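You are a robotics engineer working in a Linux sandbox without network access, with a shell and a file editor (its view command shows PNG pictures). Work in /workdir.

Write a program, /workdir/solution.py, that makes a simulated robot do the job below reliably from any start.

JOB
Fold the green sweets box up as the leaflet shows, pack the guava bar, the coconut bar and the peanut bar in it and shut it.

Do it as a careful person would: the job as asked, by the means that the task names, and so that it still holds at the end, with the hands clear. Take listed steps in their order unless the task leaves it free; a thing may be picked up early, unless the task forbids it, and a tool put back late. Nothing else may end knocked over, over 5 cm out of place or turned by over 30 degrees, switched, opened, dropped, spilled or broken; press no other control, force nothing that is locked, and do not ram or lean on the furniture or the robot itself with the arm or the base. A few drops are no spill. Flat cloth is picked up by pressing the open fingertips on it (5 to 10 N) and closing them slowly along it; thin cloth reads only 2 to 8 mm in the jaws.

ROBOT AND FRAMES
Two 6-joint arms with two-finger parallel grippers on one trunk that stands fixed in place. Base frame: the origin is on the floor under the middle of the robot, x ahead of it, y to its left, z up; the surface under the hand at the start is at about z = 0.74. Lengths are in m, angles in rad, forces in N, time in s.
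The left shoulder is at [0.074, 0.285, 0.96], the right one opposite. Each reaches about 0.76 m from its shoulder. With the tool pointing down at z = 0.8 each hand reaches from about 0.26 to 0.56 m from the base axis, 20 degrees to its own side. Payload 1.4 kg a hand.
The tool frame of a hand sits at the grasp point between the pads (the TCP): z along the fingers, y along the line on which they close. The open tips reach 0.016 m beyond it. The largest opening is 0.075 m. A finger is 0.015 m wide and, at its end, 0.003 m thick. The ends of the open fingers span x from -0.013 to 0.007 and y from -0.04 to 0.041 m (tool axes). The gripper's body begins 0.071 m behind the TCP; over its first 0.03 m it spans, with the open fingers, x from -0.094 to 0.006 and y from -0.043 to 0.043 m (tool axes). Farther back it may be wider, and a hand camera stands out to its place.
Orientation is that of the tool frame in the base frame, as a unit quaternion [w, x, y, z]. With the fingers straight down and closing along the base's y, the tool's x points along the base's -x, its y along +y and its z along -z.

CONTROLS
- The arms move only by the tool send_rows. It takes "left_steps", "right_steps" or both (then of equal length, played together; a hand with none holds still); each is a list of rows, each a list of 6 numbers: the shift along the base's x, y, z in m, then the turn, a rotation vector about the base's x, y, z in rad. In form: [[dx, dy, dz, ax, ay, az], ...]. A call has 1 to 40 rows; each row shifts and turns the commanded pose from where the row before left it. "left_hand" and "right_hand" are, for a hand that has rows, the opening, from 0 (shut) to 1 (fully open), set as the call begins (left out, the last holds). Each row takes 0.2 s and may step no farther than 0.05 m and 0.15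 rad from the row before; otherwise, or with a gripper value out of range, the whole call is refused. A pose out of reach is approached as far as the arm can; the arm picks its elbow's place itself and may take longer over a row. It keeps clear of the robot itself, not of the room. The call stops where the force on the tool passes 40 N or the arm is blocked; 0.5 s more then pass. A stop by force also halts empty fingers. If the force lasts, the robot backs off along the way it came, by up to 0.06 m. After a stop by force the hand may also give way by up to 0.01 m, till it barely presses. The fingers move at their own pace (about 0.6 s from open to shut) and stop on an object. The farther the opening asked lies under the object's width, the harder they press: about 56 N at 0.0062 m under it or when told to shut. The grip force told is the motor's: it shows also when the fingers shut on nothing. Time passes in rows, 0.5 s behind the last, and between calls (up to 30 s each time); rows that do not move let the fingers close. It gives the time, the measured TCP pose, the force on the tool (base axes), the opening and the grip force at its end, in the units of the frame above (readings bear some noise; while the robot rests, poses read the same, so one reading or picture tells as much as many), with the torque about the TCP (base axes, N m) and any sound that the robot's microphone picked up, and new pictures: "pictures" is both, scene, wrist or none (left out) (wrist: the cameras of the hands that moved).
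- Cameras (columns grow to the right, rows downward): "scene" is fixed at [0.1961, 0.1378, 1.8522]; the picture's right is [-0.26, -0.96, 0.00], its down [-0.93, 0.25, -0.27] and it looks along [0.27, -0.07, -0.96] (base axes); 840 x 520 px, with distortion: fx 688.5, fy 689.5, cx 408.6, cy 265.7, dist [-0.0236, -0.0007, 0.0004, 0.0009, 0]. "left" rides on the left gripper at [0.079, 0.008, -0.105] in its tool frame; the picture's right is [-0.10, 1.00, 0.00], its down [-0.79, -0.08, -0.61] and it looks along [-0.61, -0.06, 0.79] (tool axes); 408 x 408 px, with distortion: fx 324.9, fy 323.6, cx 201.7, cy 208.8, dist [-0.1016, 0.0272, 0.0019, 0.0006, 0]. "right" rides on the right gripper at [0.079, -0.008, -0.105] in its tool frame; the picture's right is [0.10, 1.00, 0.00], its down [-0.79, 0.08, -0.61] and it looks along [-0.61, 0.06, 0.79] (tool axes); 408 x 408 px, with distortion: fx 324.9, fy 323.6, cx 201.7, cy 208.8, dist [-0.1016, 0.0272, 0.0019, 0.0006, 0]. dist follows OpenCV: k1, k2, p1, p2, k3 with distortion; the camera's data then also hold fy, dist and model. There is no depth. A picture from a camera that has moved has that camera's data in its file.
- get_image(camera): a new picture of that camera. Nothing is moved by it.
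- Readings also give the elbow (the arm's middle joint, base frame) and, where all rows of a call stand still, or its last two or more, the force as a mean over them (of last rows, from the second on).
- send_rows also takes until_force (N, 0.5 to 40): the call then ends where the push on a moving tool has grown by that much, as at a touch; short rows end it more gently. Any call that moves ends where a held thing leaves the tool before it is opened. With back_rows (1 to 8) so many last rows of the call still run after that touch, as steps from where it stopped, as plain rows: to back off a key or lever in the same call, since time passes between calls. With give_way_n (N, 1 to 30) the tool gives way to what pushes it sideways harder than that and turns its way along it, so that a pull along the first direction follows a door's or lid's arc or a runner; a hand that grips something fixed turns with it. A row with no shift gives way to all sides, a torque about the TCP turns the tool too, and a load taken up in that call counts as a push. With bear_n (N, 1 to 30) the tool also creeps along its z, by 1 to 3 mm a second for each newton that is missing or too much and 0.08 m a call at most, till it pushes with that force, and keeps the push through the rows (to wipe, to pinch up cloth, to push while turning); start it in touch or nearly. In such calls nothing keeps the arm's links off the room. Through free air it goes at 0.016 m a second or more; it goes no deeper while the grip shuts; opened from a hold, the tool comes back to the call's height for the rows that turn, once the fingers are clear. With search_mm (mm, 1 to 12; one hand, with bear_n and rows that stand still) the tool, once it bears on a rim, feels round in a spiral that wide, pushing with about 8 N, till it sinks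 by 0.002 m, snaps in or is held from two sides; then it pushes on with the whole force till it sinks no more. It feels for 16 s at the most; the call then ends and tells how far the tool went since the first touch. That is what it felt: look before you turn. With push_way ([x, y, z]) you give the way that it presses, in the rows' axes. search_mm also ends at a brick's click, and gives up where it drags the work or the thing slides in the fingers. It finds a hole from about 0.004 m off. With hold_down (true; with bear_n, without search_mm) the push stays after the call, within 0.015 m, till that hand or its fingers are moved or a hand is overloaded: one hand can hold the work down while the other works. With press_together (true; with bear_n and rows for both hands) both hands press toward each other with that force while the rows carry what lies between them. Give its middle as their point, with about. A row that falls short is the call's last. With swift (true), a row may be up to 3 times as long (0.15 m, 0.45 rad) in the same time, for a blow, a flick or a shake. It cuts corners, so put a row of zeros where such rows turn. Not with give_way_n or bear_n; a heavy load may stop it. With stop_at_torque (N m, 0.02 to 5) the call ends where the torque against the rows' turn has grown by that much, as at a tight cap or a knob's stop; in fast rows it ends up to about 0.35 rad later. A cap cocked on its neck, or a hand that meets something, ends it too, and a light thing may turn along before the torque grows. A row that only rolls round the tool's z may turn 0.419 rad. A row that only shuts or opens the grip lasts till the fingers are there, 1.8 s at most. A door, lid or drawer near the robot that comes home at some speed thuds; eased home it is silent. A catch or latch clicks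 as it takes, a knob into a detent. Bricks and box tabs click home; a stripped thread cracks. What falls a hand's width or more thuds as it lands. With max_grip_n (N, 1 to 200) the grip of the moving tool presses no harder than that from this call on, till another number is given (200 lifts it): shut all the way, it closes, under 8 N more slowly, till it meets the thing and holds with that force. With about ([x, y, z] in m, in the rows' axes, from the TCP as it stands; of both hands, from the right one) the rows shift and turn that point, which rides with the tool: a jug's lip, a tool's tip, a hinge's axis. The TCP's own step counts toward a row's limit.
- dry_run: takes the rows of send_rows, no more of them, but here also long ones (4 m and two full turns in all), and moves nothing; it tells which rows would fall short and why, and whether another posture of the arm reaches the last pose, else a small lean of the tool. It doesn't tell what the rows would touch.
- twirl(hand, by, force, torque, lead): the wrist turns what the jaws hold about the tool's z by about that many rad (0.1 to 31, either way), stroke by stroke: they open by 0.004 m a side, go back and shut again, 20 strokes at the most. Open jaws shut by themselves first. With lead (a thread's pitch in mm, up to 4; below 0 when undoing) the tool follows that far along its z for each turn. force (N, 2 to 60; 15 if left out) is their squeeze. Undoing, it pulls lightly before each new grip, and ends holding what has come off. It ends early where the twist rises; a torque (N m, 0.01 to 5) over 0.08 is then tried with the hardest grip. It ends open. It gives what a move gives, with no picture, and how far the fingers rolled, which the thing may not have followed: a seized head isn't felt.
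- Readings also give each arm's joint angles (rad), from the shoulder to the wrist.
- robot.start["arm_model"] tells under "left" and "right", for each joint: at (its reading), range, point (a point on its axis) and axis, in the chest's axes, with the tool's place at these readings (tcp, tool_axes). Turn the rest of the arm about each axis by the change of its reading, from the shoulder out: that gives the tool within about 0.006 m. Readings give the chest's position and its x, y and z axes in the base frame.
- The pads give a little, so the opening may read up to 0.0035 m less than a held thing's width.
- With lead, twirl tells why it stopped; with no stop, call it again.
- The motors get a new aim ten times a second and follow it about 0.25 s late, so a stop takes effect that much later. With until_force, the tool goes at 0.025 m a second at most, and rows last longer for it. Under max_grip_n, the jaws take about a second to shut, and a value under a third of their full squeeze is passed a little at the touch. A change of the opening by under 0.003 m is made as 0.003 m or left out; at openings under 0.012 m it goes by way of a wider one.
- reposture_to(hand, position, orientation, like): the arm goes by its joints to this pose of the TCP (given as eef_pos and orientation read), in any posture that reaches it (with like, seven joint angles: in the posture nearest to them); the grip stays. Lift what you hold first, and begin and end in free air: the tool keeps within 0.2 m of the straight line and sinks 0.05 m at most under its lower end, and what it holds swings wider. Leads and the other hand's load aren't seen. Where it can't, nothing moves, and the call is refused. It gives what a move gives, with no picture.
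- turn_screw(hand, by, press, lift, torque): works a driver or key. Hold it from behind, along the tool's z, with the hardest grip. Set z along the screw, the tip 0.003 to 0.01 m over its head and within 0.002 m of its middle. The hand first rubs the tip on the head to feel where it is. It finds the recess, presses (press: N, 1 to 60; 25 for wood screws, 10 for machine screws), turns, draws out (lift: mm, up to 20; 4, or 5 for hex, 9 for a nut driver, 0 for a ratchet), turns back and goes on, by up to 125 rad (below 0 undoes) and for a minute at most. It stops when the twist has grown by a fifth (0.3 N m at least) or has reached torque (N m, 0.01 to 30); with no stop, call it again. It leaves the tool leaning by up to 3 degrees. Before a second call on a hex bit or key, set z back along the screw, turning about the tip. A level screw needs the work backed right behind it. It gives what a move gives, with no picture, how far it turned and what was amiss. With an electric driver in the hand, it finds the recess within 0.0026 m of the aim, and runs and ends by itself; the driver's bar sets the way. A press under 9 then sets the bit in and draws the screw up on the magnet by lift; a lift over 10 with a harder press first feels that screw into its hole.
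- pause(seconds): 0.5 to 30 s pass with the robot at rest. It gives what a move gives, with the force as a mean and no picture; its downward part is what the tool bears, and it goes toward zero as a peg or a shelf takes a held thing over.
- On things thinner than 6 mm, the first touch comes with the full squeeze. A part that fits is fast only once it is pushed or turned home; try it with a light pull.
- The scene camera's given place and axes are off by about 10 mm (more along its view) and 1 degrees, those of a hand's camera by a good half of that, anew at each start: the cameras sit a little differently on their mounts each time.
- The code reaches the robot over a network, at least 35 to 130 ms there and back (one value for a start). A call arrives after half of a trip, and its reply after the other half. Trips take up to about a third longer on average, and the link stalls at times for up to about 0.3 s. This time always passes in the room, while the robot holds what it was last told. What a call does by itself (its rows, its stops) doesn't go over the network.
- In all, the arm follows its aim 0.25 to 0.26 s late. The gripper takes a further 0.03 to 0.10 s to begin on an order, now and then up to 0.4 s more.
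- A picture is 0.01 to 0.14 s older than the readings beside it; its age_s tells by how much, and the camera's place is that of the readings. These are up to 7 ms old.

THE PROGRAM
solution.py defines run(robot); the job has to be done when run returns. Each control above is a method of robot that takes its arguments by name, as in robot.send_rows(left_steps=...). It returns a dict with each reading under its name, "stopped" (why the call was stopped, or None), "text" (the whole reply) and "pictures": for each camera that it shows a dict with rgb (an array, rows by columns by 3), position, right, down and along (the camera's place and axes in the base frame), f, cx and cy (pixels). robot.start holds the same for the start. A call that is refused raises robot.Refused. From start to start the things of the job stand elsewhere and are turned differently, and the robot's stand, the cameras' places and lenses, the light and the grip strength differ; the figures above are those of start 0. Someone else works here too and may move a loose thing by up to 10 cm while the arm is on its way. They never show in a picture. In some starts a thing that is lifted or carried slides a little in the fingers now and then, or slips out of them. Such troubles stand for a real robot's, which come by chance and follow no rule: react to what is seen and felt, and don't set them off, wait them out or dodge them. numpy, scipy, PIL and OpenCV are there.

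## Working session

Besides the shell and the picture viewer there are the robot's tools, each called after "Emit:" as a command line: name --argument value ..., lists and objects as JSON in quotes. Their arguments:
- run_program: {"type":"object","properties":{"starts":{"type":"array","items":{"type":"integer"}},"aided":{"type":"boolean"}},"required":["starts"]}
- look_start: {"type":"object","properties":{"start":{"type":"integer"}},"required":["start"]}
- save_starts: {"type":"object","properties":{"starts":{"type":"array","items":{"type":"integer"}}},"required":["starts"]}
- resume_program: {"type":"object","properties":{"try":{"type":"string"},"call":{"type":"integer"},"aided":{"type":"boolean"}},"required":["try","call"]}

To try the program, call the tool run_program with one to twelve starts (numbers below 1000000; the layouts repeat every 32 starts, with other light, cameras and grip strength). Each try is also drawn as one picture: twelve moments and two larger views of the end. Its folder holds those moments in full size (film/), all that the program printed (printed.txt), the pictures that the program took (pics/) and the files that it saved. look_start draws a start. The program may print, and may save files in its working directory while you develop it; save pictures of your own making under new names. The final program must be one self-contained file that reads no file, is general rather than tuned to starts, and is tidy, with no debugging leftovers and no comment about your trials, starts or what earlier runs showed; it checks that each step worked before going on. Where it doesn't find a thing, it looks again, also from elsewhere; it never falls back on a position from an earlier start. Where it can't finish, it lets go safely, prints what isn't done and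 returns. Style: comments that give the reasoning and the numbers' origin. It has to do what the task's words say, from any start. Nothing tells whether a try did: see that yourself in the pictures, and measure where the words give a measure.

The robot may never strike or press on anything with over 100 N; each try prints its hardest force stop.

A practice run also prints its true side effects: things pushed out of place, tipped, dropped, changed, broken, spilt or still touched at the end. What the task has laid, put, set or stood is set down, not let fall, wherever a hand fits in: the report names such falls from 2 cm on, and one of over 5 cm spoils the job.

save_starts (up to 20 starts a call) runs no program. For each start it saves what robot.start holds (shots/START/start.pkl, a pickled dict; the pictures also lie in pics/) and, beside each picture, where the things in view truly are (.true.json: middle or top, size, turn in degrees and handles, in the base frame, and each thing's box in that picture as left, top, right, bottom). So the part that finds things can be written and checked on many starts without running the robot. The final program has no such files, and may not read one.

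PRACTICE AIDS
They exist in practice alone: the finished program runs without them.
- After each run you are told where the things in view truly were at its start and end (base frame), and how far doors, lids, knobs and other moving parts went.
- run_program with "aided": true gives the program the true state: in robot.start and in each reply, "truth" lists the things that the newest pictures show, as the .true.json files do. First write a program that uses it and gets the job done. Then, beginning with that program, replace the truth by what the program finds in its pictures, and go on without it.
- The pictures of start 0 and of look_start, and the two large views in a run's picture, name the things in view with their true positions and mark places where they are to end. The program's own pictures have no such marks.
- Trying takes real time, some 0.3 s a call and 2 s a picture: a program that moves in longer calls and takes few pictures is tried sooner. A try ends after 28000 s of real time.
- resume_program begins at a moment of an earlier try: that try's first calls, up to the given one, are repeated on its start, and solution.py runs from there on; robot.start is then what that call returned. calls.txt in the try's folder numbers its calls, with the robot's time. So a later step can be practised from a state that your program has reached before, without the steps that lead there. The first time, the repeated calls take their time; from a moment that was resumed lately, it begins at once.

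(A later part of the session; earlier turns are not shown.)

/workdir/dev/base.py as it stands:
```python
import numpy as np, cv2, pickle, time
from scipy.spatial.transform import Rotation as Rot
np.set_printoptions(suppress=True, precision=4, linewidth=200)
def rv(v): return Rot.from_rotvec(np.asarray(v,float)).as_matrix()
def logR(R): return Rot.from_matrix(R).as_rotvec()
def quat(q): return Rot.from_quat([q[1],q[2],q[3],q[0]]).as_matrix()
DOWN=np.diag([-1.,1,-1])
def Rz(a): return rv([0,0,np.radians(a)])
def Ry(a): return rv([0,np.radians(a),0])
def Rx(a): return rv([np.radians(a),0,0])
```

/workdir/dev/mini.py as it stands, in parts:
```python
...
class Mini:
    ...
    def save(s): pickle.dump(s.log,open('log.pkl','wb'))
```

```bash
cd /workdir; cat > dev/kin.py <<'E'
def skew(v): return np.array([[0,-v[2],v[1]],[v[2],0,-v[0]],[-v[1],v[0],0]])
def axrot(a,t):
    K=skew(a); return np.eye(3)+np.sin(t)*K+(1-np.cos(t))*(K@K)
class Kin:
    J=[0,1,3,4,5,6]
    def __init__(s,m,chest=(0,0,.96)):
        s.at=np.array(m['at'])[s.J]; s.lim=np.array(m['range'])[s.J]
        s.pt=np.array(m['point'])[s.J]+chest; s.ax=np.array(m['axis'])[s.J]; s.ax/=np.linalg.norm(s.ax,axis=1)[:,None]
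        s.p=np.array(m['tcp'])+chest; s.R=Rot.from_matrix(np.array(m['tool_axes']).T).as_matrix()
    def fk(s,q):
        R=np.eye(3); t=np.zeros(3); pts=[]; axs=[]
        for a,c,d in zip(s.ax,s.pt,q-s.at):
            pts.append(R@c+t); axs.append(R@a)
            Q=axrot(a,d); t=t+R@(c-Q@c); R=R@Q
        return R@s.p+t,R@s.R,np.array(pts),np.array(axs)
    def jac(s,q):
        p,R,pts,axs=s.fk(q); return p,R,np.vstack([np.cross(axs,p-pts).T,axs.T])
    def ik(s,p,R,q):
        q=np.array(q,float)
        for i in range(40):
            p0,R0,J=s.jac(q); e=np.r_[p-p0,logR(R@R0.T)]
            if np.abs(e).max()<1e-5: break
            d=np.linalg.solve(J.T@J+1e-5*np.eye(6),J.T@e); q+=d*min(1,.4/np.abs(d).max())
        return q,np.abs(e).max()
    def margin(s,q): return np.minimum(q-s.lim[:,0],s.lim[:,1]-q).min()
E
cat > dev/fit0.py <<'E'
import sys; sys.path.insert(0,'/workdir/dev')
from base import *
from scipy.optimize import least_squares
from scipy import ndimage as ndi
HALF=np.array([(0,-109),(5.2,-110.4),(9.1,-114.2),(10.5,-119.5),(81.3,-119.5),(81.3,-117.5),(109,-116),(134,-102),(134,-63),(131,-59),(131,-58),(149,-58),(149,-54.5),(216,-51),(216,51),(149,54.5),(149,58),(131,58),(131,59),(134,63),(134,102),(109,116),(81.3,117.5),(81.3,121),(73.5,121),(73.5,123),(88,128),(100,139),(115,156),(128,172),(128,205),(73.5,224),(73.5,231),(68.5,231),(68.5,269),(67,277),(62.6,283.5),(56,287.5),(48.5,289),(0,289)])*1e-3
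def outline(H): return np.vstack([H,H[-2:0:-1]*[-1,1]])
def proj(P,c,R=None,t=None):
    if R is None: R=np.array([c['right'],c['down'],c['along']]).T; t=c['position']
    d=(P-t)@R; x=d[...,0]/d[...,2];y=d[...,1]/d[...,2]
    k1,k2,p1,p2,k3=c['dist']; r=x*x+y*y; g=1+k1*r+k2*r*r+k3*r**3
    uv=np.stack([c['f']*(x*g+2*p1*x*y+p2*(r+2*x*x))+c['cx'],c['fy']*(y*g+p1*(r+2*y*y)+2*p2*x*y)+c['cy']],-1)
    uv[(d[...,2]<.02)|(r>1.6)]=-1e3
    return uv
def samples(O,step=.003):
    out=[]
    for i in range(len(O)):
        a,b=O[i],O[(i+1)%len(O)]; L=np.linalg.norm(b-a)
        if L<.005: continue
        n=max(1,int((L-.004)/step)); 
        for t in (.002+(np.arange(n)+.5)/n*(L-.004))/L: out.append((i,t))
    return np.array(out)
def pts(O,S,t):
    i=S[:,0].astype(int); a=O[i]; b=O[(i+1)%len(O)]; P=a+(b-a)*S[:,1:]; T=(b-a)/np.linalg.norm(b-a,axis=1)[:,None]
    N=np.c_[T[:,1],-T[:,0]]
    facing=((t[:2]-P)*N).sum(1)>0
    return np.c_[P,np.where(facing,0,.003)],np.c_[T,0*T[:,0]],np.c_[N,0*T[:,0]]
def measure(c,R,t,O,S,w):
    im=c['rgb'].astype(np.float32)
    P,T,N=pts(O,S,t); uv=proj(P,c,R,t); tv=proj(P+T*1e-3,c,R,t)-uv; nv=proj(P+N*1e-3,c,R,t)-uv
    tv/=np.linalg.norm(tv,axis=1)[:,None]+1e-9; n=np.c_[tv[:,1],-tv[:,0]]; n*=np.sign((n*nv).sum(1))[:,None]
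    s=np.arange(-w-4,w+4.1,.5); Q=(uv[:,None]+n[:,None]*s[None,:,None]).astype(np.float32)
    pr=cv2.remap(im,Q[...,0],Q[...,1],cv2.INTER_LINEAR,borderValue=(0,0,0))
    r,g,b=pr[...,0],pr[...,1],pr[...,2]
    green=(g>1.2*r+3)&(g>45); table=(r>.85*g)&(r>85)
    k=6; d=r[:,2*k:]-r[:,:-2*k]; ok=green[:,:-2*k]&table[:,2*k:]
    gr=ndi.gaussian_filter1d(r,1.5,axis=1,order=1)[:,k:-k]
    sc=np.where(ok,gr,-1); j=sc.argmax(1); I=np.arange(len(j)); good=(sc[I,j]>3)&(j>0)&(j<sc.shape[1]-1)&(uv[:,0]>0)
    j=np.clip(j,1,sc.shape[1]-2); a,b_,c_=gr[I,j-1],gr[I,j],gr[I,j+1]
    off=s[k:-k][j]+.5*np.clip(.5*(a-c_)/(a-2*b_+c_-1e-6),-1,1)
    return good,uv+n*off[:,None],n
def fit(c,R,t,O,S,ws=(40,25,15,8,4,3)):
    for w in ws:
        good,q,n=measure(c,R,t,O,S,w)
        if good.sum()<30: return None
        P=pts(O,S[good],t)[0]; q=q[good]; n=n[good]; R0,t0=R,t
        def f(x): return np.r_[((proj(P,c,rv(x[3:])@R0,t0+x[:3])-q)*n).sum(1),x[:3]*30*w/4,x[3:]*10*w/4]
        r=least_squares(f,np.zeros(6),loss='soft_l1',f_scale=max(.5,w/8)); R=rv(r.x[3:])@R0; t=t0+r.x[:3]
    return R,t,good,q,n,np.median(np.abs(r.fun[:-6])),np.sqrt(np.diag(np.linalg.inv(r.jac.T@r.jac)))*.4
def boxpose(tr):
    b=[t for t in tr if t['name']=='green sweets box'][0]; c=np.array(b['centre']); c[2]=.74
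    # refine yaw and centre from all pivots
    return Rz(b['yaw']),c
if __name__=='__main__':
    O=outline(HALF); S=samples(O); views=[]
    for s in (17,30,15):
        L=pickle.load(open(f'runs/004_start{s}/log.pkl','rb')); Rb,cb=boxpose(L[0]['truth'])
        for i,r in enumerate(L):
            for h in ('left','right'):
                c=r.get('pictures',{}).get(h)
                if c is None: continue
                R0=Rb.T@Rot.from_matrix(np.array([c['right'],c['down'],c['along']]).T).as_matrix(); t0=Rb.T@(c['position']-cb)
                F=fit(c,R0,t0,O,S)
                if F is None: continue
                R,t,good,q,n,res,sd=F
                print(s,i,h,good.sum(),round(res,2),(Rb@(t-t0)*1e3).round(1),np.degrees(Rb@logR(R@R0.T)).round(1),(sd[:3]*1e3).round(1))
                views.append(dict(s=s,i=i,h=h,c=c,R=R,t=t,good=good,q=q,n=n,res=res,sd=sd,r={k:v for k,v in r.items() if k!='pictures'},Rb=Rb,cb=cb,am=L[0]['arm_model']))
    pickle.dump(views,open('v/views.pkl','wb'))
E
python3 dev/fit0.py | head -42
```

```text
17 0 right 381 0.28 [-10.8   5.8   5.6] [-0.4 -2.4  0.8] [0.6 0.2 0.3]
17 1 left 134 0.22 [-4.3  4.6 -9. ] [-0.5 -2.2  1.1] [1.3 1.7 0.6]
17 1 right 162 0.12 [-9.3  0.5  3.7] [-1.  -2.   0.8] [1.6 0.9 0.8]
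17 2 right 274 0.25 [-7.9  1.8  4.5] [ 0.3 -2.2  1. ] [0.6 0.4 0.6]
17 3 right 225 0.23 [-4.  -2.4  8.6] [-1.  -2.8  0.9] [0.1 0.2 0.1]
17 4 right 205 0.2 [-7.2  2.3  3.4] [-0.1 -2.3  0.8] [0.5 0.2 0.4]
17 5 right 206 0.18 [-10.8  -0.1   3.6] [-1.5 -2.2  0.5] [0.3 0.2 0.4]
17 6 right 143 0.12 [-0.9 -2.3  8.4] [ 0.  -2.3  0.9] [0.2 1.6 0.4]
17 7 right 398 0.26 [-8.1 -4.3  6. ] [-1.4 -2.3  0.7] [0.2 0.2 0.3]
17 8 right 147 0.37 [-9.1  2.2  3.5] [-0.7 -2.5  0.7] [0.5 0.3 0.7]
17 9 right 317 0.25 [-3.7 -7.2  4.2] [-1.  -2.8  0.9] [0.2 0.2 0.3]
17 10 right 226 0.21 [-8.8 -0.8  3.8] [-0.8 -2.3  1.2] [0.5 0.3 0.5]
17 11 right 210 0.28 [-10.1  -2.7   1. ] [-0.9 -2.4  0.1] [0.7 0.3 0.8]
17 12 right 223 0.31 [-10.9  -0.7   5.2] [-0.9 -2.1  0. ] [0.7 0.3 0.4]
17 13 right 376 0.3 [-9.8 -0.9  4.7] [-1.  -2.4  1. ] [0.4 0.2 0.3]
17 14 right 176 0.19 [-0.4 -4.3  9.5] [-0.7 -2.7  0.9] [0.1 0.2 0.2]
17 15 right 131 0.19 [-5.5 -0.7  6.4] [ 0.1 -3.3  1.1] [0.2 0.5 0.2]
17 16 right 183 0.19 [ 2.7 -5.4  3.7] [-0.5 -2.7  1.4] [0.1 0.2 0.3]
17 17 right 271 0.31 [-6.3 -4.9  6.4] [-0.8 -2.5  0.3] [0.1 0.1 0.2]
17 19 left 247 0.35 [-2.1  4.  -8.9] [-0.4 -1.2  1.4] [0.4 0.2 0.2]
17 20 left 141 0.34 [  0.7   4.5 -11.5] [-1.7 -0.3  1. ] [0.3 0.4 0.3]
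17 21 left 108 0.09 [-5.9  1.2 -5.1] [-1.  -1.9  1.4] [0.5 0.4 2.1]
17 22 left 177 0.17 [-1.7 -2.  -8.6] [-0.9 -0.7  0.9] [0.4 0.7 0.6]
17 23 left 210 0.36 [ -2.9   4.7 -13.3] [-1.3 -1.8  1.3] [0.2 0.4 0.1]
17 24 left 234 0.28 [-0.4  2.8 -7.9] [-0.7 -0.9  0.9] [0.2 0.1 0.2]
17 25 left 332 0.33 [-2.1  3.6 -9.1] [-1.8 -0.7  1. ] [0.2 0.2 0.2]
17 26 left 130 0.17 [ -4.1  -1.4 -13.9] [-1.1 -1.   1.3] [0.8 0.9 2.5]
17 27 left 173 0.15 [ -2.2  -2.1 -10.8] [-0.6 -1.1  1. ] [0.5 0.7 0.7]
17 28 left 71 0.13 [-10.    1.   -7.1] [-0.9 -1.8  1.8] [0.9 2.2 2.6]
17 29 left 322 0.25 [-1.3  0.7 -7.7] [-0.7 -1.   0.9] [0.2 0.2 0.3]
17 30 left 193 0.25 [ -2.6   3.4 -11.5] [-1.4 -1.4  1.5] [0.1 0.3 0.1]
17 31 left 122 0.27 [ -4.6   4.2 -13.3] [-0.6 -2.   1.2] [0.3 0.7 0.3]
17 32 left 188 0.18 [-0.2 -0.5 -8.2] [-0.7 -0.4  0.9] [0.3 0.7 0.4]
17 33 left 78 0.12 [ -5.9   2.3 -29.5] [-3.8  0.1  2.6] [1.6 1.5 5.6]
17 34 left 198 0.29 [-3.9 -0.6 -7.7] [-1.7 -0.3  0.8] [0.3 0.4 0.4]
30 0 left 59 0.16 [-0.7 10.7  6.3] [-1.7  2.  -0.8] [ 4.2  1.7 12.2]
30 0 right 360 0.25 [-8.5 -1.   8.7] [ 0.2  0.7 -0.4] [0.4 0.3 0.4]
30 1 left 113 0.14 [-0.5 15.3  2.4] [ 0.1  2.3 -0.8] [4.3 1.3 1.4]
30 1 right 198 0.14 [-9.6  1.5  9.5] [ 1.   0.3 -0.6] [0.6 0.7 0.6]
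30 2 right 324 0.27 [-7.3 -2.9  8. ] [ 0.4  0.7 -0.7] [0.4 0.3 0.3]
30 3 right 196 0.17 [ -3.1 -13.1   5.6] [ 0.8  0.8 -0.6] [0.1 0.2 0.1]
30 4 right 195 0.26 [-6.3  1.4  6.8] [ 0.   0.4 -0.7] [0.6 0.5 0.4]
```

```bash
cd /workdir; cat > dev/ba0.py <<'E'
from fit0 import *
import scipy.sparse as sp
views=[v for v in pickle.load(open('v/views.pkl','rb')) if v['good'].sum()>150]
H=HALF.copy(); S=samples(outline(H))
for it in range(3):
    O=outline(H)
    for v in views:
        F=fit(v['c'],v['R'],v['t'],O,S,ws=(4,3)); v['R'],v['t'],v['good'],v['q'],v['n'],v['res'],v['sd']=F
    nH=H.size
    def f(x):
        Hh=H+x[:nH].reshape(-1,2); Hh[0,0]=0;Hh[-1,0]=0; O=outline(Hh); out=[]
        for k,v in enumerate(views):
            y=x[nH+6*k:nH+6*k+6]; P=pts(O,S[v['good']],v['t'])[0]
            out.append(((proj(P,v['c'],rv(y[3:])@v['R'],v['t']+y[:3])-v['q'])*v['n']).sum(1))
        out.append((Hh-HALF).ravel()*500)
        out.append([(Hh[3,1]+.1194)*1e5,(Hh[10,1]+Hh[17,1])*1e5,(Hh[11,1]+Hh[16,1])*1e5])
        return np.concatenate(out)
    n=sum(v['good'].sum() for v in views); sparsity=sp.lil_matrix((n+nH+3,nH+6*len(views)));sparsity[:,:nH]=1; a=0
    for k,v in enumerate(views): b=a+v['good'].sum(); sparsity[a:b,nH+6*k:nH+6*k+6]=1; a=b
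    from scipy.optimize._numdiff import approx_derivative
    x=np.zeros(nH+6*len(views))
    for j in range(3):
        r=f(x); J=approx_derivative(f,x,method='2-point',abs_step=1e-6,sparsity=sparsity.tocsr()); w=1/np.sqrt(1+(r/.3)**2); w[n:]=1
        JW=J.multiply(w[:,None]).tocsr(); x-=np.linalg.solve((JW.T@J).toarray(),JW.T@r)
    H=H+x[:nH].reshape(-1,2); H[0,0]=0;H[-1,0]=0
    for k,v in enumerate(views): y=x[nH+6*k:nH+6*k+6]; v['R']=rv(y[3:])@v['R']; v['t']=v['t']+y[:3]
    print(np.median(np.abs(f(x)[:n])))
print([tuple(map(float,p)) for p in (H*1000).round(1)])
np.save('v/half.npy',H)
res=0.00025; xs=np.arange(-.02,.23,res); ys=np.arange(.3,-.13,-res); X,Y=np.meshgrid(xs,ys); acc=0;W=1e-9
for v in views:
  for sg in (1,-1):
    P=np.stack([X*sg,Y,0*X+.003],-1); uv=proj(P,v['c'],v['R'],v['t']).astype(np.float32)
    im=cv2.remap(v['c']['rgb'],uv[...,0],uv[...,1],cv2.INTER_CUBIC).astype(np.float32)
    ok=cv2.erode((im[...,1]>70).astype(np.uint8),np.ones((15,15))); w=ok/np.linalg.norm(P-v['t'],axis=-1)**6
    acc=acc+im*w[...,None]; W=W+w
im=(acc/W[...,None]).astype(np.uint8)[...,::-1].copy(); np.save('v/avg.npy',im)
g=im[...,1].astype(float)
from scipy.signal import find_peaks
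for name,prof,ax in (('x@y0',g[(np.abs(ys)<.012)].mean(0),xs),('x@y-85',g[np.abs(ys+.085)<.012].mean(0),xs),('x@y185',g[np.abs(ys-.185)<.012].mean(0),xs),('y',g[:,(xs>.015)&(xs<.05)].mean(1),ys)):
    p=ndi.gaussian_filter1d(prof,3); print(name,(ax[find_peaks(-p,prominence=1.5)[0]]*1000).round(1))
for p in H: cv2.circle(im,(int((p[0]+.02)/res),int((.3-p[1])/res)),2,(0,0,255),-1)
cv2.imwrite('v/a.png',cv2.rotate(im,cv2.ROTATE_90_CLOCKWISE))
E
PYTHONPATH=dev python3 dev/ba0.py
```

```text
Traceback (most recent call last):
  File "/workdir/dev/ba0.py", line 1, in <module>
    from fit0 import *
  File "/workdir/dev/fit0.py", line 2, in <module>
    from base import *
  File "/workdir/dev/base.py", line 1, in <module>
    import numpy as np, cv2, pickle, time
ModuleNotFoundError: No module named 'cv2'
```

View /workdir/v/a.png

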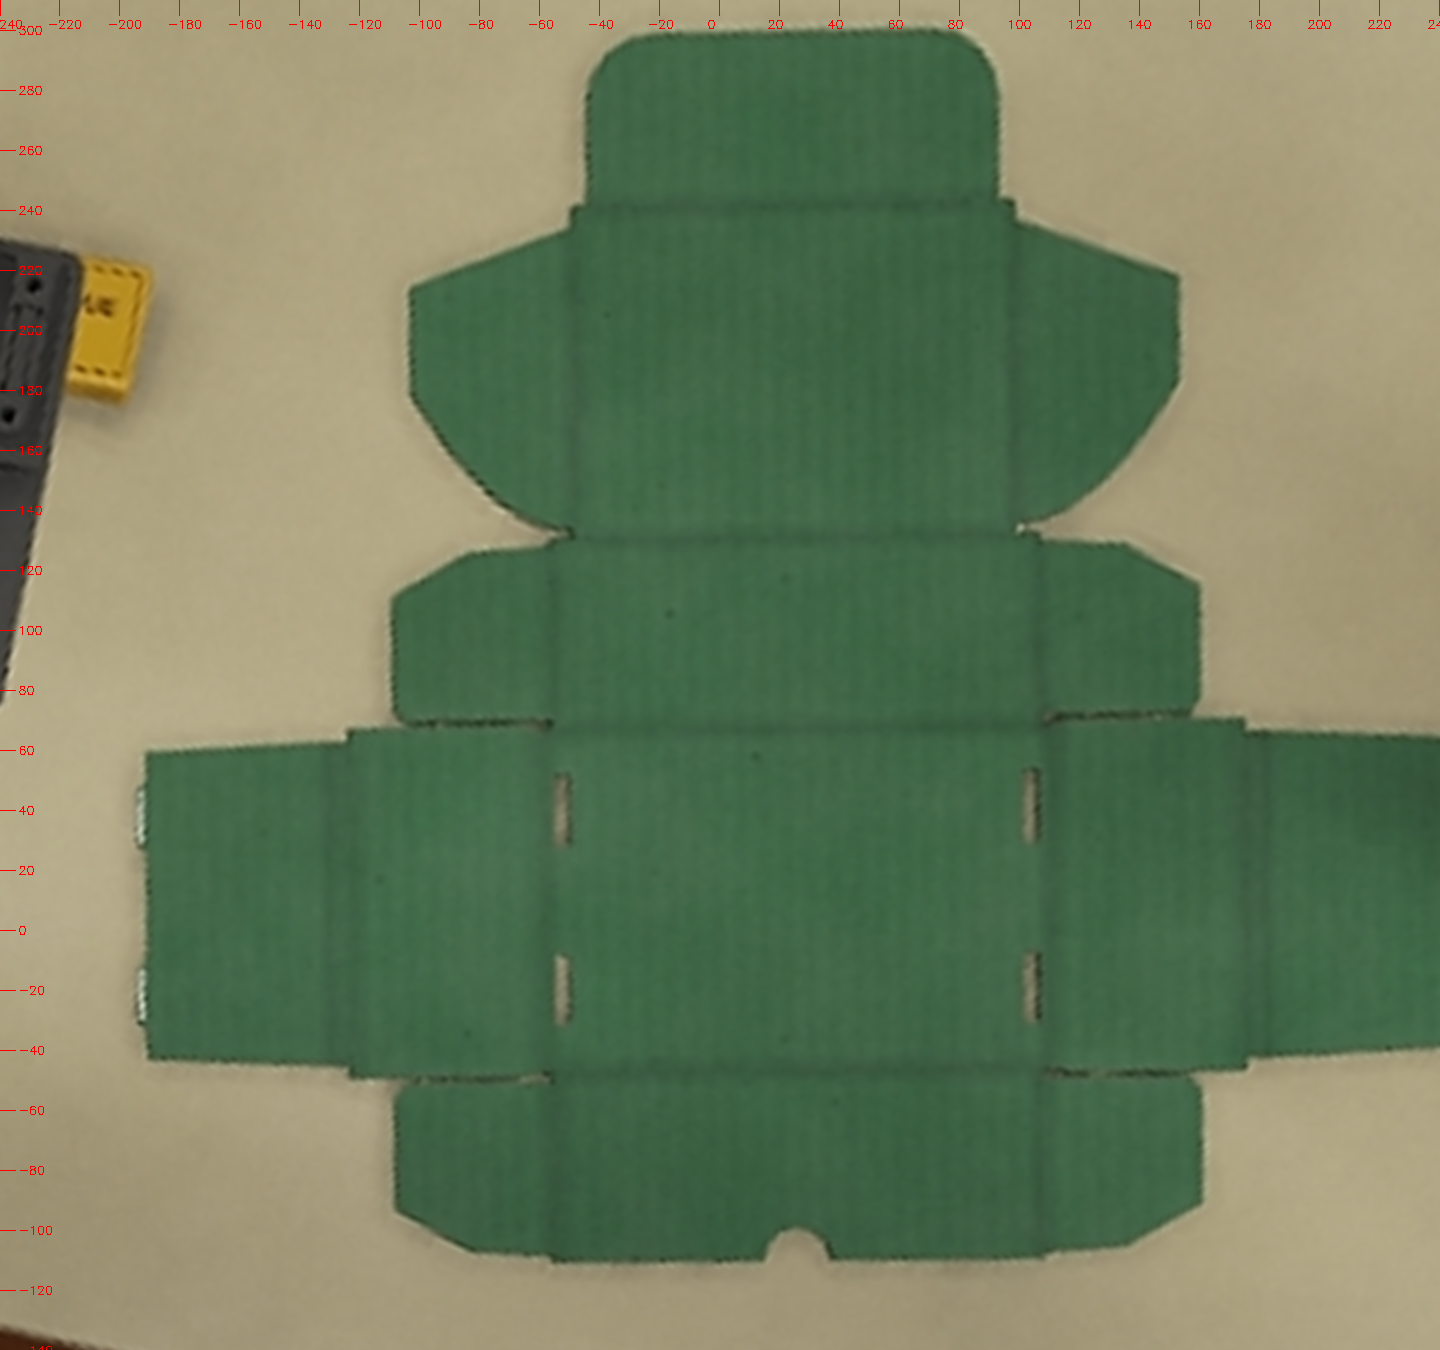

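```bash
cd /workdir; python3 dev/ba0.py
```

```text
Traceback (most recent call last):
  File "/workdir/dev/ba0.py", line 24, in <module>
    JW=J.multiply(w[:,None]).tocsr(); x-=np.linalg.solve((JW.T@J).toarray(),JW.T@r)
                                         ~~~~~~~~~~~~~~~^^^^^^^^^^^^^^^^^^^^^^^^^^^
numpy.linalg.LinAlgError: Singular matrix
```

```bash
cd /workdir; sed -i 's/np.linalg.solve((JW.T@J).toarray(),JW.T@r)/np.linalg.solve((JW.T@J).toarray()+np.eye(len(x)),JW.T@r)/' dev/ba0.py; python3 dev/ba0.py && python3 -c "
import cv2; im=cv2.imread('v/a.png'); cv2.imwrite('v/a.png',cv2.resize(im,None,fx=.7,fy=.7,interpolation=cv2.INTER_AREA))"
```

```text
0.23813292062252778
0.0800267723961297
0.0793748251381992
[(0.0, -108.6), (5.4, -109.9), (9.6, -114.0), (11.0, -119.4), (81.3, -119.4), (81.3, -117.3), (107.6, -115.6), (132.4, -101.6), (132.5, -63.0), (131.0, -59.0), (130.8, -58.0), (148.8, -57.8), (149.0, -53.8), (214.6, -50.7), (214.6, 50.8), (149.0, 53.9), (149.2, 57.9), (131.2, 58.0), (131.0, 59.0), (132.5, 63.0), (132.4, 101.7), (107.4, 115.7), (81.3, 117.3), (81.3, 120.0), (73.5, 120.0), (73.9, 121.9), (88.9, 127.0), (102.0, 136.6), (116.4, 153.8), (126.0, 169.2), (125.9, 203.9), (72.4, 222.9), (72.8, 231.0), (67.3, 231.0), (67.3, 268.5), (64.4, 275.4), (60.2, 280.8), (54.5, 284.3), (48.0, 286.3), (0.0, 286.4)]
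x@y0 [ 72.8  83.  103.5 110.8 126.  147.3 153.5 168.3 175.5 199.3]
x@y-85 [ 79.3  91.8  99.  106.8 129.  136.  175.8]
x@y185 [ 26.5  55.5  71.5  93.3 158. ]
y [281.  228.8 119.8  56.5 -56.2 -91. ]
```

View /workdir/v/a.png

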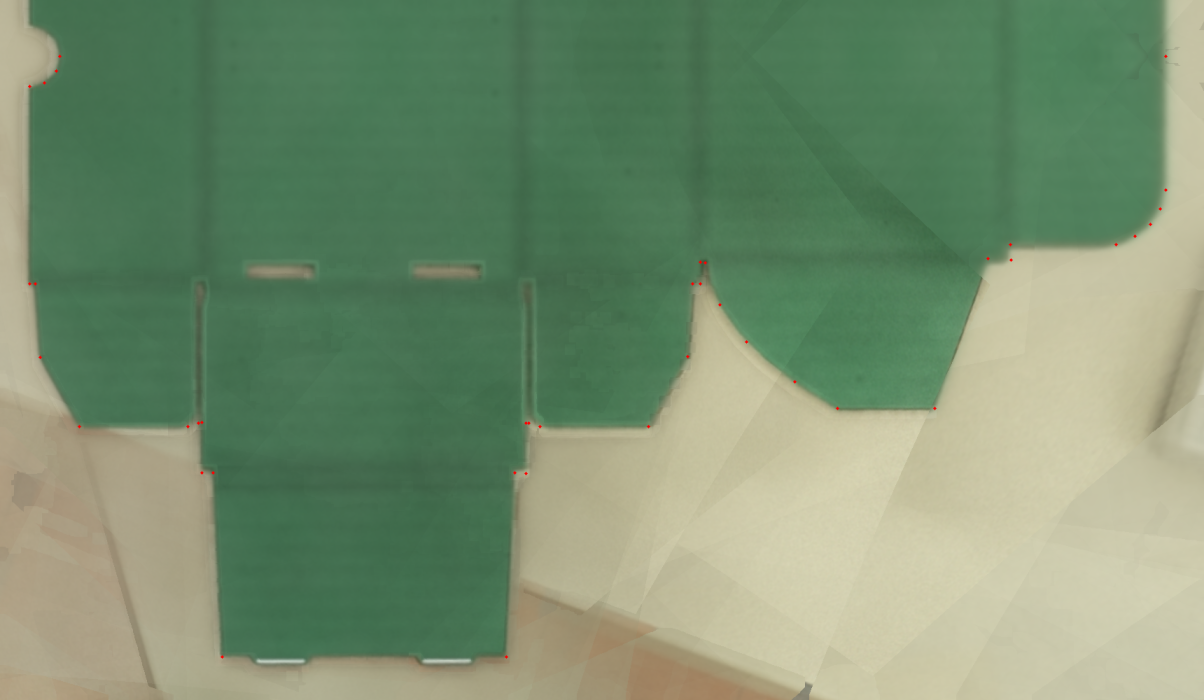

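```bash
cd /workdir; cat dev/base.py dev/kin.py > dev/bk.py; cat > dev/cal0.py <<'E'
from fit0 import *
from bk import *
views=pickle.load(open('v/views.pkl','rb')); H=np.load('v/half.npy'); O=outline(H); S=samples(O)
V=[]
for v in views:
    F=fit(v['c'],v['R'],v['t'],O,S,ws=(4,3))
    if F is None: continue
    v['R'],v['t'],v['good'],v['q'],v['n'],v['res'],v['sd']=F
    if v['sd'][:3].max()<.0012: V.append(v)
pickle.dump(V,open('v/views2.pkl','wb'))
E
python3 dev/cal0.py; cat > dev/cal1.py <<'E'
from fit0 import *
from bk import *
V=pickle.load(open('v/views2.pkl','rb'))
def grav(K,q):
    p,R,pts,axs=K.fk(q)
    ms=[(1.2,(pts[1]+pts[2])/2,1),(1.0,(pts[2]+pts[3])/2,2),(.4,pts[4],3),(.35,pts[5],4),(.6,p+R@[-.044,0,-.1],5)]
    return np.array([sum(m*np.cross(c-pts[j],[0,0,-9.81])@axs[j] for m,c,k in ms if k>=j) for j in range(6)])
for mode in ('none','off','off+grav'):
 print(mode)
 for s in (17,30,15):
  for h in ('left','right'):
    vs=[v for v in V if v['s']==s and v['h']==h]; K=Kin(vs[0]['am'][h])
    D=[]
    for v in vs:
        r=v['r']; q=np.array(r[h+'_joint angles'])[Kin.J]; p=np.array(r[h+'_eef_pos']); R=quat(r[h+'_orientation'])
        c=v['c']; Rc=Rot.from_matrix(np.array([c['right'],c['down'],c['along']]).T).as_matrix()
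        p0,R0,J=K.jac(q)
        D.append((q,p,R,R.T@(c['position']-p),R.T@Rc,v['Rb']@v['t']+v['cb'],v['Rb']@v['R'],p0,R0,grav(K,q),v['cb']))
    mt=np.mean([d[3] for d in D],0); mR=Rot.from_matrix([d[4] for d in D]).mean().as_matrix()
    if mode=='none': print('  fk err',np.std([d[7]-d[1] for d in D],0)*1e3,'mount',mt,np.std([d[3] for d in D],0))
    def f(x,raw=False):
        out=[]
        for q,p,R,_,_,tc,Rc,p0,R0,g,cb in D:
            dq=x[9:15]*(mode!='none')+x[15:21]*g*(mode=='off+grav')
            p1,R1,_,_=K.fk(q+dq); p1=p1-p0+p; R1=R1@R0.T@R
            t=p1+R1@(mt+x[:3]); Rr=R1@rv(x[3:6])@mR
            B=rv([0,0,x[8]]); tc=B@(tc-cb)+cb+[x[6],x[7],0]; Rc=B@Rc
            a=R1@([0,0,.0]-(mt+x[:3])); e=logR(Rc@Rr.T)
            out.append(np.r_[(tc-t+np.cross(e,a))*1e3,np.degrees(e)*4])
        if raw: return np.array(out)
        return np.r_[np.ravel(out),x[:3]/.006,x[3:6]/.012,x[6:8]/.0005,x[8]/.005,x[9:15]/.03,x[15:21]/.02]
    r=least_squares(f,np.zeros(21)); x=r.x; e=f(x,True).std(0)
    print(s,h[0],len(D),'res mm',e[:3].round(1),'deg',(e[3:]/4).round(2),'mount',(x[:3]*1e3).round(1),np.degrees(x[3:6]).round(1),'dq',np.degrees(x[9:15]).round(1),'c',(x[15:21]*1e3).round(1))
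E
python3 dev/cal1.py
```

```text
none
  fk err [0.2756 0.201  0.2137] mount [ 0.079   0.0076 -0.1051] [0.0003 0.0003 0.0002]
17 l 12 res mm [0.9 0.8 1.5] deg [0.32 0.26 0.34] mount [-0.9  0.9 10.5] [-0.1 -1.2 -0.7] dq [0. 0. 0. 0. 0. 0.] c [0. 0. 0. 0. 0. 0.]
  fk err [0.2826 0.2177 0.2153] mount [ 0.0798 -0.0081 -0.1045] [0.0003 0.0005 0.0003]
17 r 16 res mm [1.2 1.6 1.9] deg [1.13 0.38 0.51] mount [ 5.2  1.2 -5.6] [ 1.3 -1.1 -1.5] dq [0. 0. 0. 0. 0. 0.] c [0. 0. 0. 0. 0. 0.]
  fk err [0.288  0.1463 0.2924] mount [ 0.0791  0.0074 -0.1053] [0.0004 0.0003 0.0002]
30 l 13 res mm [3.1 1.8 3.1] deg [1.2  1.11 0.68] mount [ 2.6 10.5  0.5] [ 0.   2.  -0.4] dq [0. 0. 0. 0. 0. 0.] c [0. 0. 0. 0. 0. 0.]
  fk err [0.257  0.1581 0.1932] mount [ 0.0801 -0.0076 -0.1042] [0.0003 0.0006 0.0003]
30 r 18 res mm [1.  1.2 1.1] deg [0.62 0.38 0.33] mount [ 7.6  1.4 -7.5] [-0.5  0.1  0.4] dq [0. 0. 0. 0. 0. 0.] c [0. 0. 0. 0. 0. 0.]
  fk err [0.2818 0.1683 0.2884] mount [ 0.079   0.0075 -0.1053] [0.0003 0.0004 0.0002]
15 l 12 res mm [0.9 0.9 2. ] deg [0.29 0.54 0.42] mount [ 4.7 -6.   6.9] [ 0.8 -0.9 -2.1] dq [0. 0. 0. 0. 0. 0.] c [0. 0. 0. 0. 0. 0.]
  fk err [0.2745 0.2368 0.1884] mount [ 0.08   -0.0079 -0.1044] [0.0003 0.0006 0.0004]
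15 r 18 res mm [1.3 2.5 3.2] deg [1.87 0.83 0.83] mount [-3.9 -1.6  5.8] [ 2.  -2.5 -1.6] dq [0. 0. 0. 0. 0. 0.] c [0. 0. 0. 0. 0. 0.]
off
17 l 12 res mm [0.7 0.8 1.4] deg [0.18 0.16 0.21] mount [-1.4  2.3  7.5] [-0.1 -0.6 -0.2] dq [-0.  -0.5  1.4 -1.7 -0.1  0.8] c [0. 0. 0. 0. 0. 0.]
17 r 16 res mm [0.8 0.7 1. ] deg [0.17 0.13 0.13] mount [ 3.6  2.1 -9.9] [ 0.4  0.4 -0.1] dq [ 0.9 -1.   1.6 -2.8  1.3 -0.4] c [0. 0. 0. 0. 0. 0.]
30 l 13 res mm [1.9 1.4 1.5] deg [0.24 0.26 0.18] mount [2.7 8.1 2.5] [-0.4 -0.6 -0. ] dq [-1.   1.4 -1.4  3.5  0.3 -1.2] c [0. 0. 0. 0. 0. 0.]
30 r 18 res mm [0.9 1.  0.7] deg [0.17 0.15 0.16] mount [ 8.2  2.6 -8. ] [ 0.5 -0.3 -0.1] dq [-0.7  0.5 -0.1  0.4 -1.2 -0. ] c [0. 0. 0. 0. 0. 0.]
15 l 12 res mm [0.9 0.8 1.6] deg [0.13 0.22 0.28] mount [ 3.8 -2.6  3.7] [ 0.  -0.2 -0.2] dq [-0.3 -0.4  1.2 -1.4 -1.2  1.8] c [0. 0. 0. 0. 0. 0.]
15 r 18 res mm [1.1 1.2 2. ] deg [0.16 0.35 0.18] mount [-6.4 -1.  -0.3] [0.4 0.3 0. ] dq [ 1.2 -2.1  3.  -4.9  1.8 -0.3] c [0. 0. 0. 0. 0. 0.]
off+grav
17 l 12 res mm [0.5 0.8 0.7] deg [0.11 0.12 0.2 ] mount [-1.6  2.3 10.3] [-0.1 -0.5 -0.2] dq [-0.1 -2.1  1.4 -1.4 -0.2  0.7] c [ 0.   2.4 -0.4 15.6  9.3 -0. ]
17 r 16 res mm [0.8 0.8 0.5] deg [0.18 0.1  0.13] mount [ 3.5  2.3 -8.6] [ 0.3  0.4 -0.1] dq [ 0.8 -2.   1.6 -2.6  1.3 -0.4] c [-0.   2.  -0.2  9.1  5.8  0. ]
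30 l 13 res mm [1.4 1.3 0.8] deg [0.36 0.28 0.18] mount [3.1 8.  2.6] [-0.4 -0.5 -0. ] dq [-1.   2.5 -3.2  3.6  0.3 -1.2] c [ 0.  -1.8  4.8  9.  -3.3 -0. ]
30 r 18 res mm [0.5 0.9 0.6] deg [0.16 0.14 0.17] mount [ 8.1  3.  -6.7] [ 0.3 -0.3 -0.1] dq [-0.8  0.3 -0.6  0.6 -1.1 -0.1] c [0.  0.3 1.1 9.8 3.  0. ]
15 l 12 res mm [0.7 0.8 0.9] deg [0.08 0.17 0.27] mount [ 3.6 -2.7  6.9] [ 0.  -0.1 -0.2] dq [-0.4 -2.3  1.  -1.  -1.3  1.7] c [ 0.   2.8  0.3 17.5 16.3  0.1]
15 r 18 res mm [1.1 1.5 0.8] deg [0.16 0.34 0.18] mount [-6.8 -1.2  1.9] [0.5 0.2 0.1] dq [ 1.2 -4.4  4.  -4.7  1.7 -0.2] c [-0.   4.2 -3.  12.6 16.  -0. ]
```

```bash
cd /workdir; cat > dev/tip0.py <<'E'
from fit0 import *
def rays(uv,c):
    K=np.array([[c['f'],0,c['cx']],[0,c['fy'],c['cy']],[0,0,1]])
    return np.c_[cv2.undistortPoints(np.asarray(uv,float).reshape(-1,1,2),K,np.asarray(c['dist']))[:,0],np.ones(len(uv))]
def tips(c):
    im=c['rgb'].astype(np.float32); v=cv2.GaussianBlur(im.max(2),(0,0),.6)
    out=[]
    for u0 in (108,290):
        x0,y0=u0-45,135; W=v[y0:y0+110,x0:x0+90]
        dark=np.percentile(W[-20:],15)
        m=(W<dark*1.5+12).astype(np.uint8); m=cv2.morphologyEx(m,cv2.MORPH_OPEN,np.ones((3,3)))
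        n,l=cv2.connectedComponents(m); k=np.bincount(l[-1][l[-1]>0]).argmax() if l[-1].any() else -1
        ys,xs=np.nonzero(l==k)
        if not len(ys): out.append((np.nan,np.nan)); continue
        t=ys.min(); u=xs[ys<=t+3].mean()
        out.append((x0+u,y0+t))
    return np.array(out)
if __name__=='__main__':
    crops=[]
    for s in range(32):
        st=pickle.load(open(f'shots/{s}/start.pkl','rb'))
        for h in ('left','right'):
            c=st['pictures'][h]; T=tips(c)
            if s<12:
              for u,v in T:
                cr=cv2.getRectSubPix(c['rgb'],(24,24),(float(u),float(v)+6)); crops.append(cv2.resize((255*(cr/255)**.6).astype(np.uint8),None,fx=4,fy=4,interpolation=cv2.INTER_CUBIC))
            if s<4: print(s,h,round(c['f']),c['cx'],c['cy'],T.round(1).tolist(),st[h+'_gripper_width'])
    cv2.imwrite('v/a.png',np.vstack([np.hstack(crops[i:i+12]) for i in range(0,48,12)])[...,::-1])
E
python3 dev/tip0.py
```

```text
0 left 325 201.7 208.8 [[110.8, 188.0], [292.4, 173.0]] 0.075
0 right 325 201.7 208.8 [[110.3, 162.0], [277.7, 177.0]] 0.075
1 left 325 201.7 208.8 [[110.2, 191.0], [291.4, 175.0]] 0.0749
1 right 325 201.7 208.8 [[113.6, 189.0], [284.1, 200.0]] 0.0749
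2 left 325 201.7 208.8 [[117.2, 186.0], [295.0, 168.0]] 0.075
2 right 325 201.7 208.8 [[113.3, 182.0], [294.3, 196.0]] 0.075
3 left 325 201.7 208.8 [[113.9, 196.0], [284.0, 182.0]] 0.075
3 right 325 201.7 208.8 [[101.5, 171.0], [289.6, 185.0]] 0.075
```

View /workdir/v/a.png

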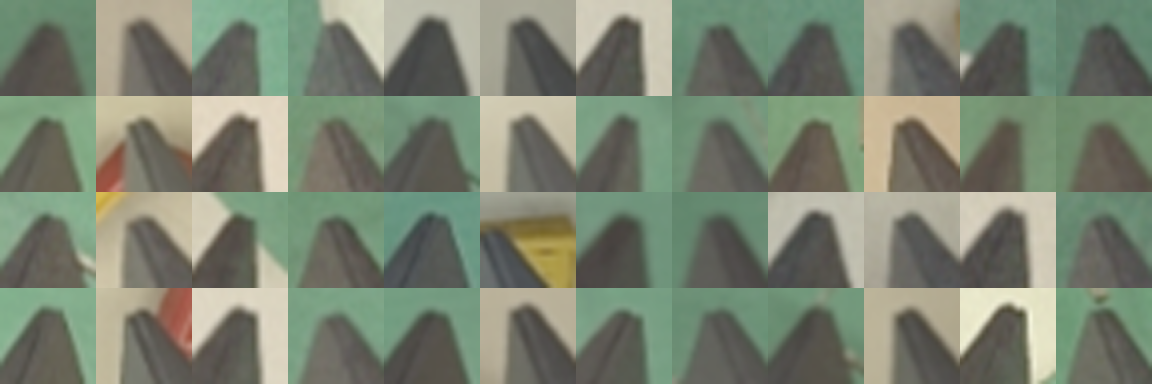

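```bash
cd /workdir; cat > dev/tip1.py <<'E'
from tip0 import *
out={'left':[],'right':[]}; M={'left':[],'right':[]}
for s in range(32):
    st=pickle.load(open(f'shots/{s}/start.pkl','rb'))
    for h in ('left','right'):
        c=st['pictures'][h]; T=tips(c); R=quat(st[h+'_orientation']); p=np.array(st[h+'_eef_pos'])
        Rc=R.T@np.array([c['right'],c['down'],c['along']]).T; t=R.T@(c['position']-p)
        d=rays(T,c)@Rc.T; P=t+d*((.016-t[2])/d[:,2:]); out[h].append(P.ravel()*1e3); M[h].append(np.r_[t,Rc.T.ravel()])
for h in out:
    o=np.array(out[h]); print(h,np.nanmedian(o,0).round(1),np.nanmean(o,0).round(1),np.nanstd(o,0).round(1), np.nanmean(o[:,4]-o[:,1]),np.nanstd(o[:,4]-o[:,1])); print(np.mean(M[h],0),np.std(M[h],0))
E
python3 dev/tip1.py
```

```text
left [  5.5 -41.4  16.    6.1  39.2  16. ] [  5.4 -41.9  16.    7.4  40.   16. ] [3.8 4.2 0.  5.6 6.3 0. ] 81.93008728079411 5.8301112371727815
[ 0.0793  0.0077 -0.1053 -0.0975  0.9952  0.0003 -0.7869 -0.0769 -0.6123 -0.6093 -0.0599  0.7906] [0.0004 0.0003 0.0002 0.0012 0.0001 0.001  0.0007 0.0011 0.0009 0.0009 0.0011 0.0007]
right [  6.4 -39.2  16.    7.3  38.4  16. ] [  5.6 -40.1  16.    6.2  38.1  16. ] [4.  4.4 0.  3.8 5.1 0. ] 78.20565503623061 5.019776250473165
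[ 0.0796 -0.0078 -0.1042  0.0976  0.9952 -0.0003 -0.787   0.077  -0.6122 -0.6093  0.06    0.7907] [0.0007 0.0006 0.0003 0.0011 0.0001 0.0013 0.0007 0.0011 0.0009 0.001  0.0013 0.0007]
```

```bash
cd /workdir; cat > dev/fr0.py <<'E'
from bk import *
for run,h,rng in (('004_start17','left',range(19,27)),('004_start30','left',range(19,27)),('003_start17','right',range(1,22))):
    L=pickle.load(open(f'runs/{run}/log.pkl','rb')); st=pickle.load(open('shots/%s/start.pkl'%run.split('start')[1],'rb')); K=Kin(st['arm_model'][h])
    if run[:3]=='003':
        for i in rng: print(np.round((np.array(L[i][h+'_joint angles'])-L[i-1][h+'_joint angles'])[K.J]*1e3),end=' ')
        continue
    for i in rng:
        r=L[i]; q=np.array(r[h+'_joint angles'])[K.J]; qc,e=K.ik(*r['cmd'][h],q)
        p0,R0=L[i-1]['cmd'][h]; p1,R1=r['cmd'][h]; qp,_=K.ik(p1+(p0-p1)*.15,rv(logR(R0@R1.T)*.15)@R1,qc)
        print(i,((q-qc)*1e3).round(0),((qc-qp)*1e3).round(0))
E
python3 dev/fr0.py; sed -n 1,9p runs/004_start17/printed.txt; python3 - <<'E'
import pickle
L=pickle.load(open('/workdir/runs/004_start17/log.pkl','rb'))
for i in (2,3,4,5,6,7,8,9,27,31):
    print(i,[l for l in L[i]['text'].split('\n') if ':' not in l or 'short' in l or 'reach' in l], L[i]['right_joint angles' if i<18 else 'left_joint angles'])
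E
```

```text
19 [  4. -16.  20.  -4.  11.  -0.] [ 59.  88. -77. -27. -17. 100.]
20 [ -9.  20. -12.  12. -15.   0.] [  50.  -41.  130. -136.   44. -245.]
21 [-3. -6.  5. -2.  4. -1.] [ -48.   37.  -18.   72.  -62. -115.]
22 [-1. 18.  3. 19. -9. -9.] [  2. -15.  -8. -37.  19. 120.]
23 [ -7. -14.   5.  -1. -11.  -5.] [  28.   88. -117.  116.   62.   83.]
24 [  0.  14. -12.   9.  -1. -10.] [ -21.  -91.  149. -145.   -3.  153.]
25 [ -4.  16. -16.  14.  -7.   7.] [  13.  -53.   58.  -12.   42. -309.]
26 [  2. -15.  14.  -5.   7. -11.] [ -12.   73.  -71.   31. -115.   81.]
19 [-2. -7.  2.  3. 10. -7.] [ 59.  88. -77. -27. -17. 100.]
20 [ -4.  15.  -4.   8. -10.   7.] [  50.  -41.  130. -136.   44. -245.]
21 [ 4. -8. 10. -6. 10. 10.] [ -48.   37.  -18.   72.  -62. -115.]
22 [ 2. 10. 18. -1. -7. -5.] [  2. -15.  -8. -37.  19. 120.]
23 [ -5. -21.  19.  -9.  -9. -10.] [  27.   88. -117.  116.   62.   83.]
24 [-2. 10. -3.  2.  1. -8.] [ -21.  -90.  149. -145.   -3.  153.]
25 [ -6.  18. -10.   5.  -8.   7.] [  13.  -53.   58.  -12.   42. -309.]
26 [ -1. -18.  10.   0.   7. -11.] [ -12.   73.  -71.   31. -115.   81.]
[0. 0. 0. 0. 1. 0.] [0. 0. 0. 0. 0. 0.] [0. 0. 0. 0. 0. 0.] [ 0.  7. -7. -2.  0.  0.] [ 0.  5. -7.  0.  0.  0.] [-2.  9. -7. -2.  0. -3.] [  0.   7. -10.   2.   0.   0.] [ 5.  3. -5.  0.  2.  3.] [ 7.  0.  0.  0. -2.  6.] [4. 0. 0. 0. 0. 3.] [7. 0. 0. 0. 0. 7.] [ 0.  0. -6.  0.  0.  0.] [ 0.  0. -7.  5.  0.  0.] [  0.   4. -10.   9.   0.   0.] [  0.   2. -12.   9.   0.   0.] [ 646.  302. -192. -110.  -10.  642.] [   3.   75.  272. -360.    0.    4.] [-298.   35.  -40.   11.    7. -285.] [  141.   -95.   -25.   136.    -2. -1427.] [-152. -171.  295. -402. -634.  -68.] [ 142.  -94.  133. -143.   28.  162.] 2 right t 3.7 p [ 0.3317 -0.1365  0.9601] err [ -5.7 -77.2  17.8]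 [  9.6  -3.2 -13.9] [-1.2, -2.1, -0.7] None
3 right t 6.0 p [ 0.3899 -0.1516  0.8288] err [ -0.5 -76.3  24.7] [  3.3   9.  -13.2] [-0.9, -0.1, -0.5] None
4 right t 8.8 p [ 0.3149 -0.133   0.8821] err [ -1.2 -76.6  14.1] [  7.6  -3.6 -14.5] [2.1, -1.1, -0.6] None
5 right t 10.6 p [ 0.3563 -0.2159  0.8575] err [ -1.9 -78.6  15.4] [ 11.    0.7 -12.9] [2.5, 0.4, -0.1] None
6 right t 14.2 p [ 0.3208 -0.2112  0.8611] err [  1.5 -75.4  19.6] [  1.7   6.6 -16.1] [1.2, -0.2, 0.0] None
7 right t 16.9 p [ 0.372  -0.2071  0.9326] err [ -1.6 -78.7  16.1] [  9.9   8.1 -10.5] [1.4, -0.2, -0.1] None
8 right t 19.5 p [ 0.3757 -0.1963  0.8322] err [ -1.3 -76.9  22.8] [  7.1  -7.8 -13.9] [0.2, -0.3, 0.8] None
9 right t 22.6 p [ 0.3589 -0.1856  0.8958] err [ -2.4 -80.2  19.4] [  5.   10.  -12.4] [-1.8, -1.2, -0.2] None
10 right t 25.2 p [ 0.3229 -0.1877  0.9357] err [ -0.1 -75.4  17.6] [  5.9  -1.7 -15.4] [1.5, -0.1, 0.7] None
2 ['right hand out of reach, approached as far as the arm can: row 5 (row 5: joint 4 at its end (1 is at the shoulder); short by 0.009 m and 0.035 rad)'] [0.648, 0.531, 0.0, 1.297, 1.517, 1.812, 0.143]
3 [] [0.4, 0.639, 0.0, 1.59, 0.986, 1.323, -0.871]
4 [] [0.529, 0.45, 0.0, 1.691, 1.129, 1.599, 0.482]
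5 [] [0.033, 0.138, 0.0, 2.257, 0.422, 1.199, 0.344]
6 [] [0.473, 0.351, 0.0, 1.93, 1.038, 1.578, -1.077]
7 [] [0.108, 0.206, 0.0, 1.812, 0.951, 1.114, -0.387]
8 [] [0.199, 0.347, 0.0, 2.03, 0.616, 1.541, 0.874]
9 [] [0.159, 0.483, 0.0, 1.639, 1.168, 1.019, -0.602]
27 ['left hand out of reach, approached as far as the arm can: row 3 (row 3: joint 4 at its end (1 is at the shoulder); short by 0.007 m and 0.052 rad)'] [0.677, 0.906, 0.0, 0.878, 1.517, 1.288, -0.211]
31 ['left hand out of reach, approached as far as the arm can: row 8 (row 8: joint 4 at its end (1 is at the shoulder); short by 0.01 m and 0.122 rad)'] [0.623, 1.063, 0.0, 0.888, 1.524, 1.562, 0.328]
```

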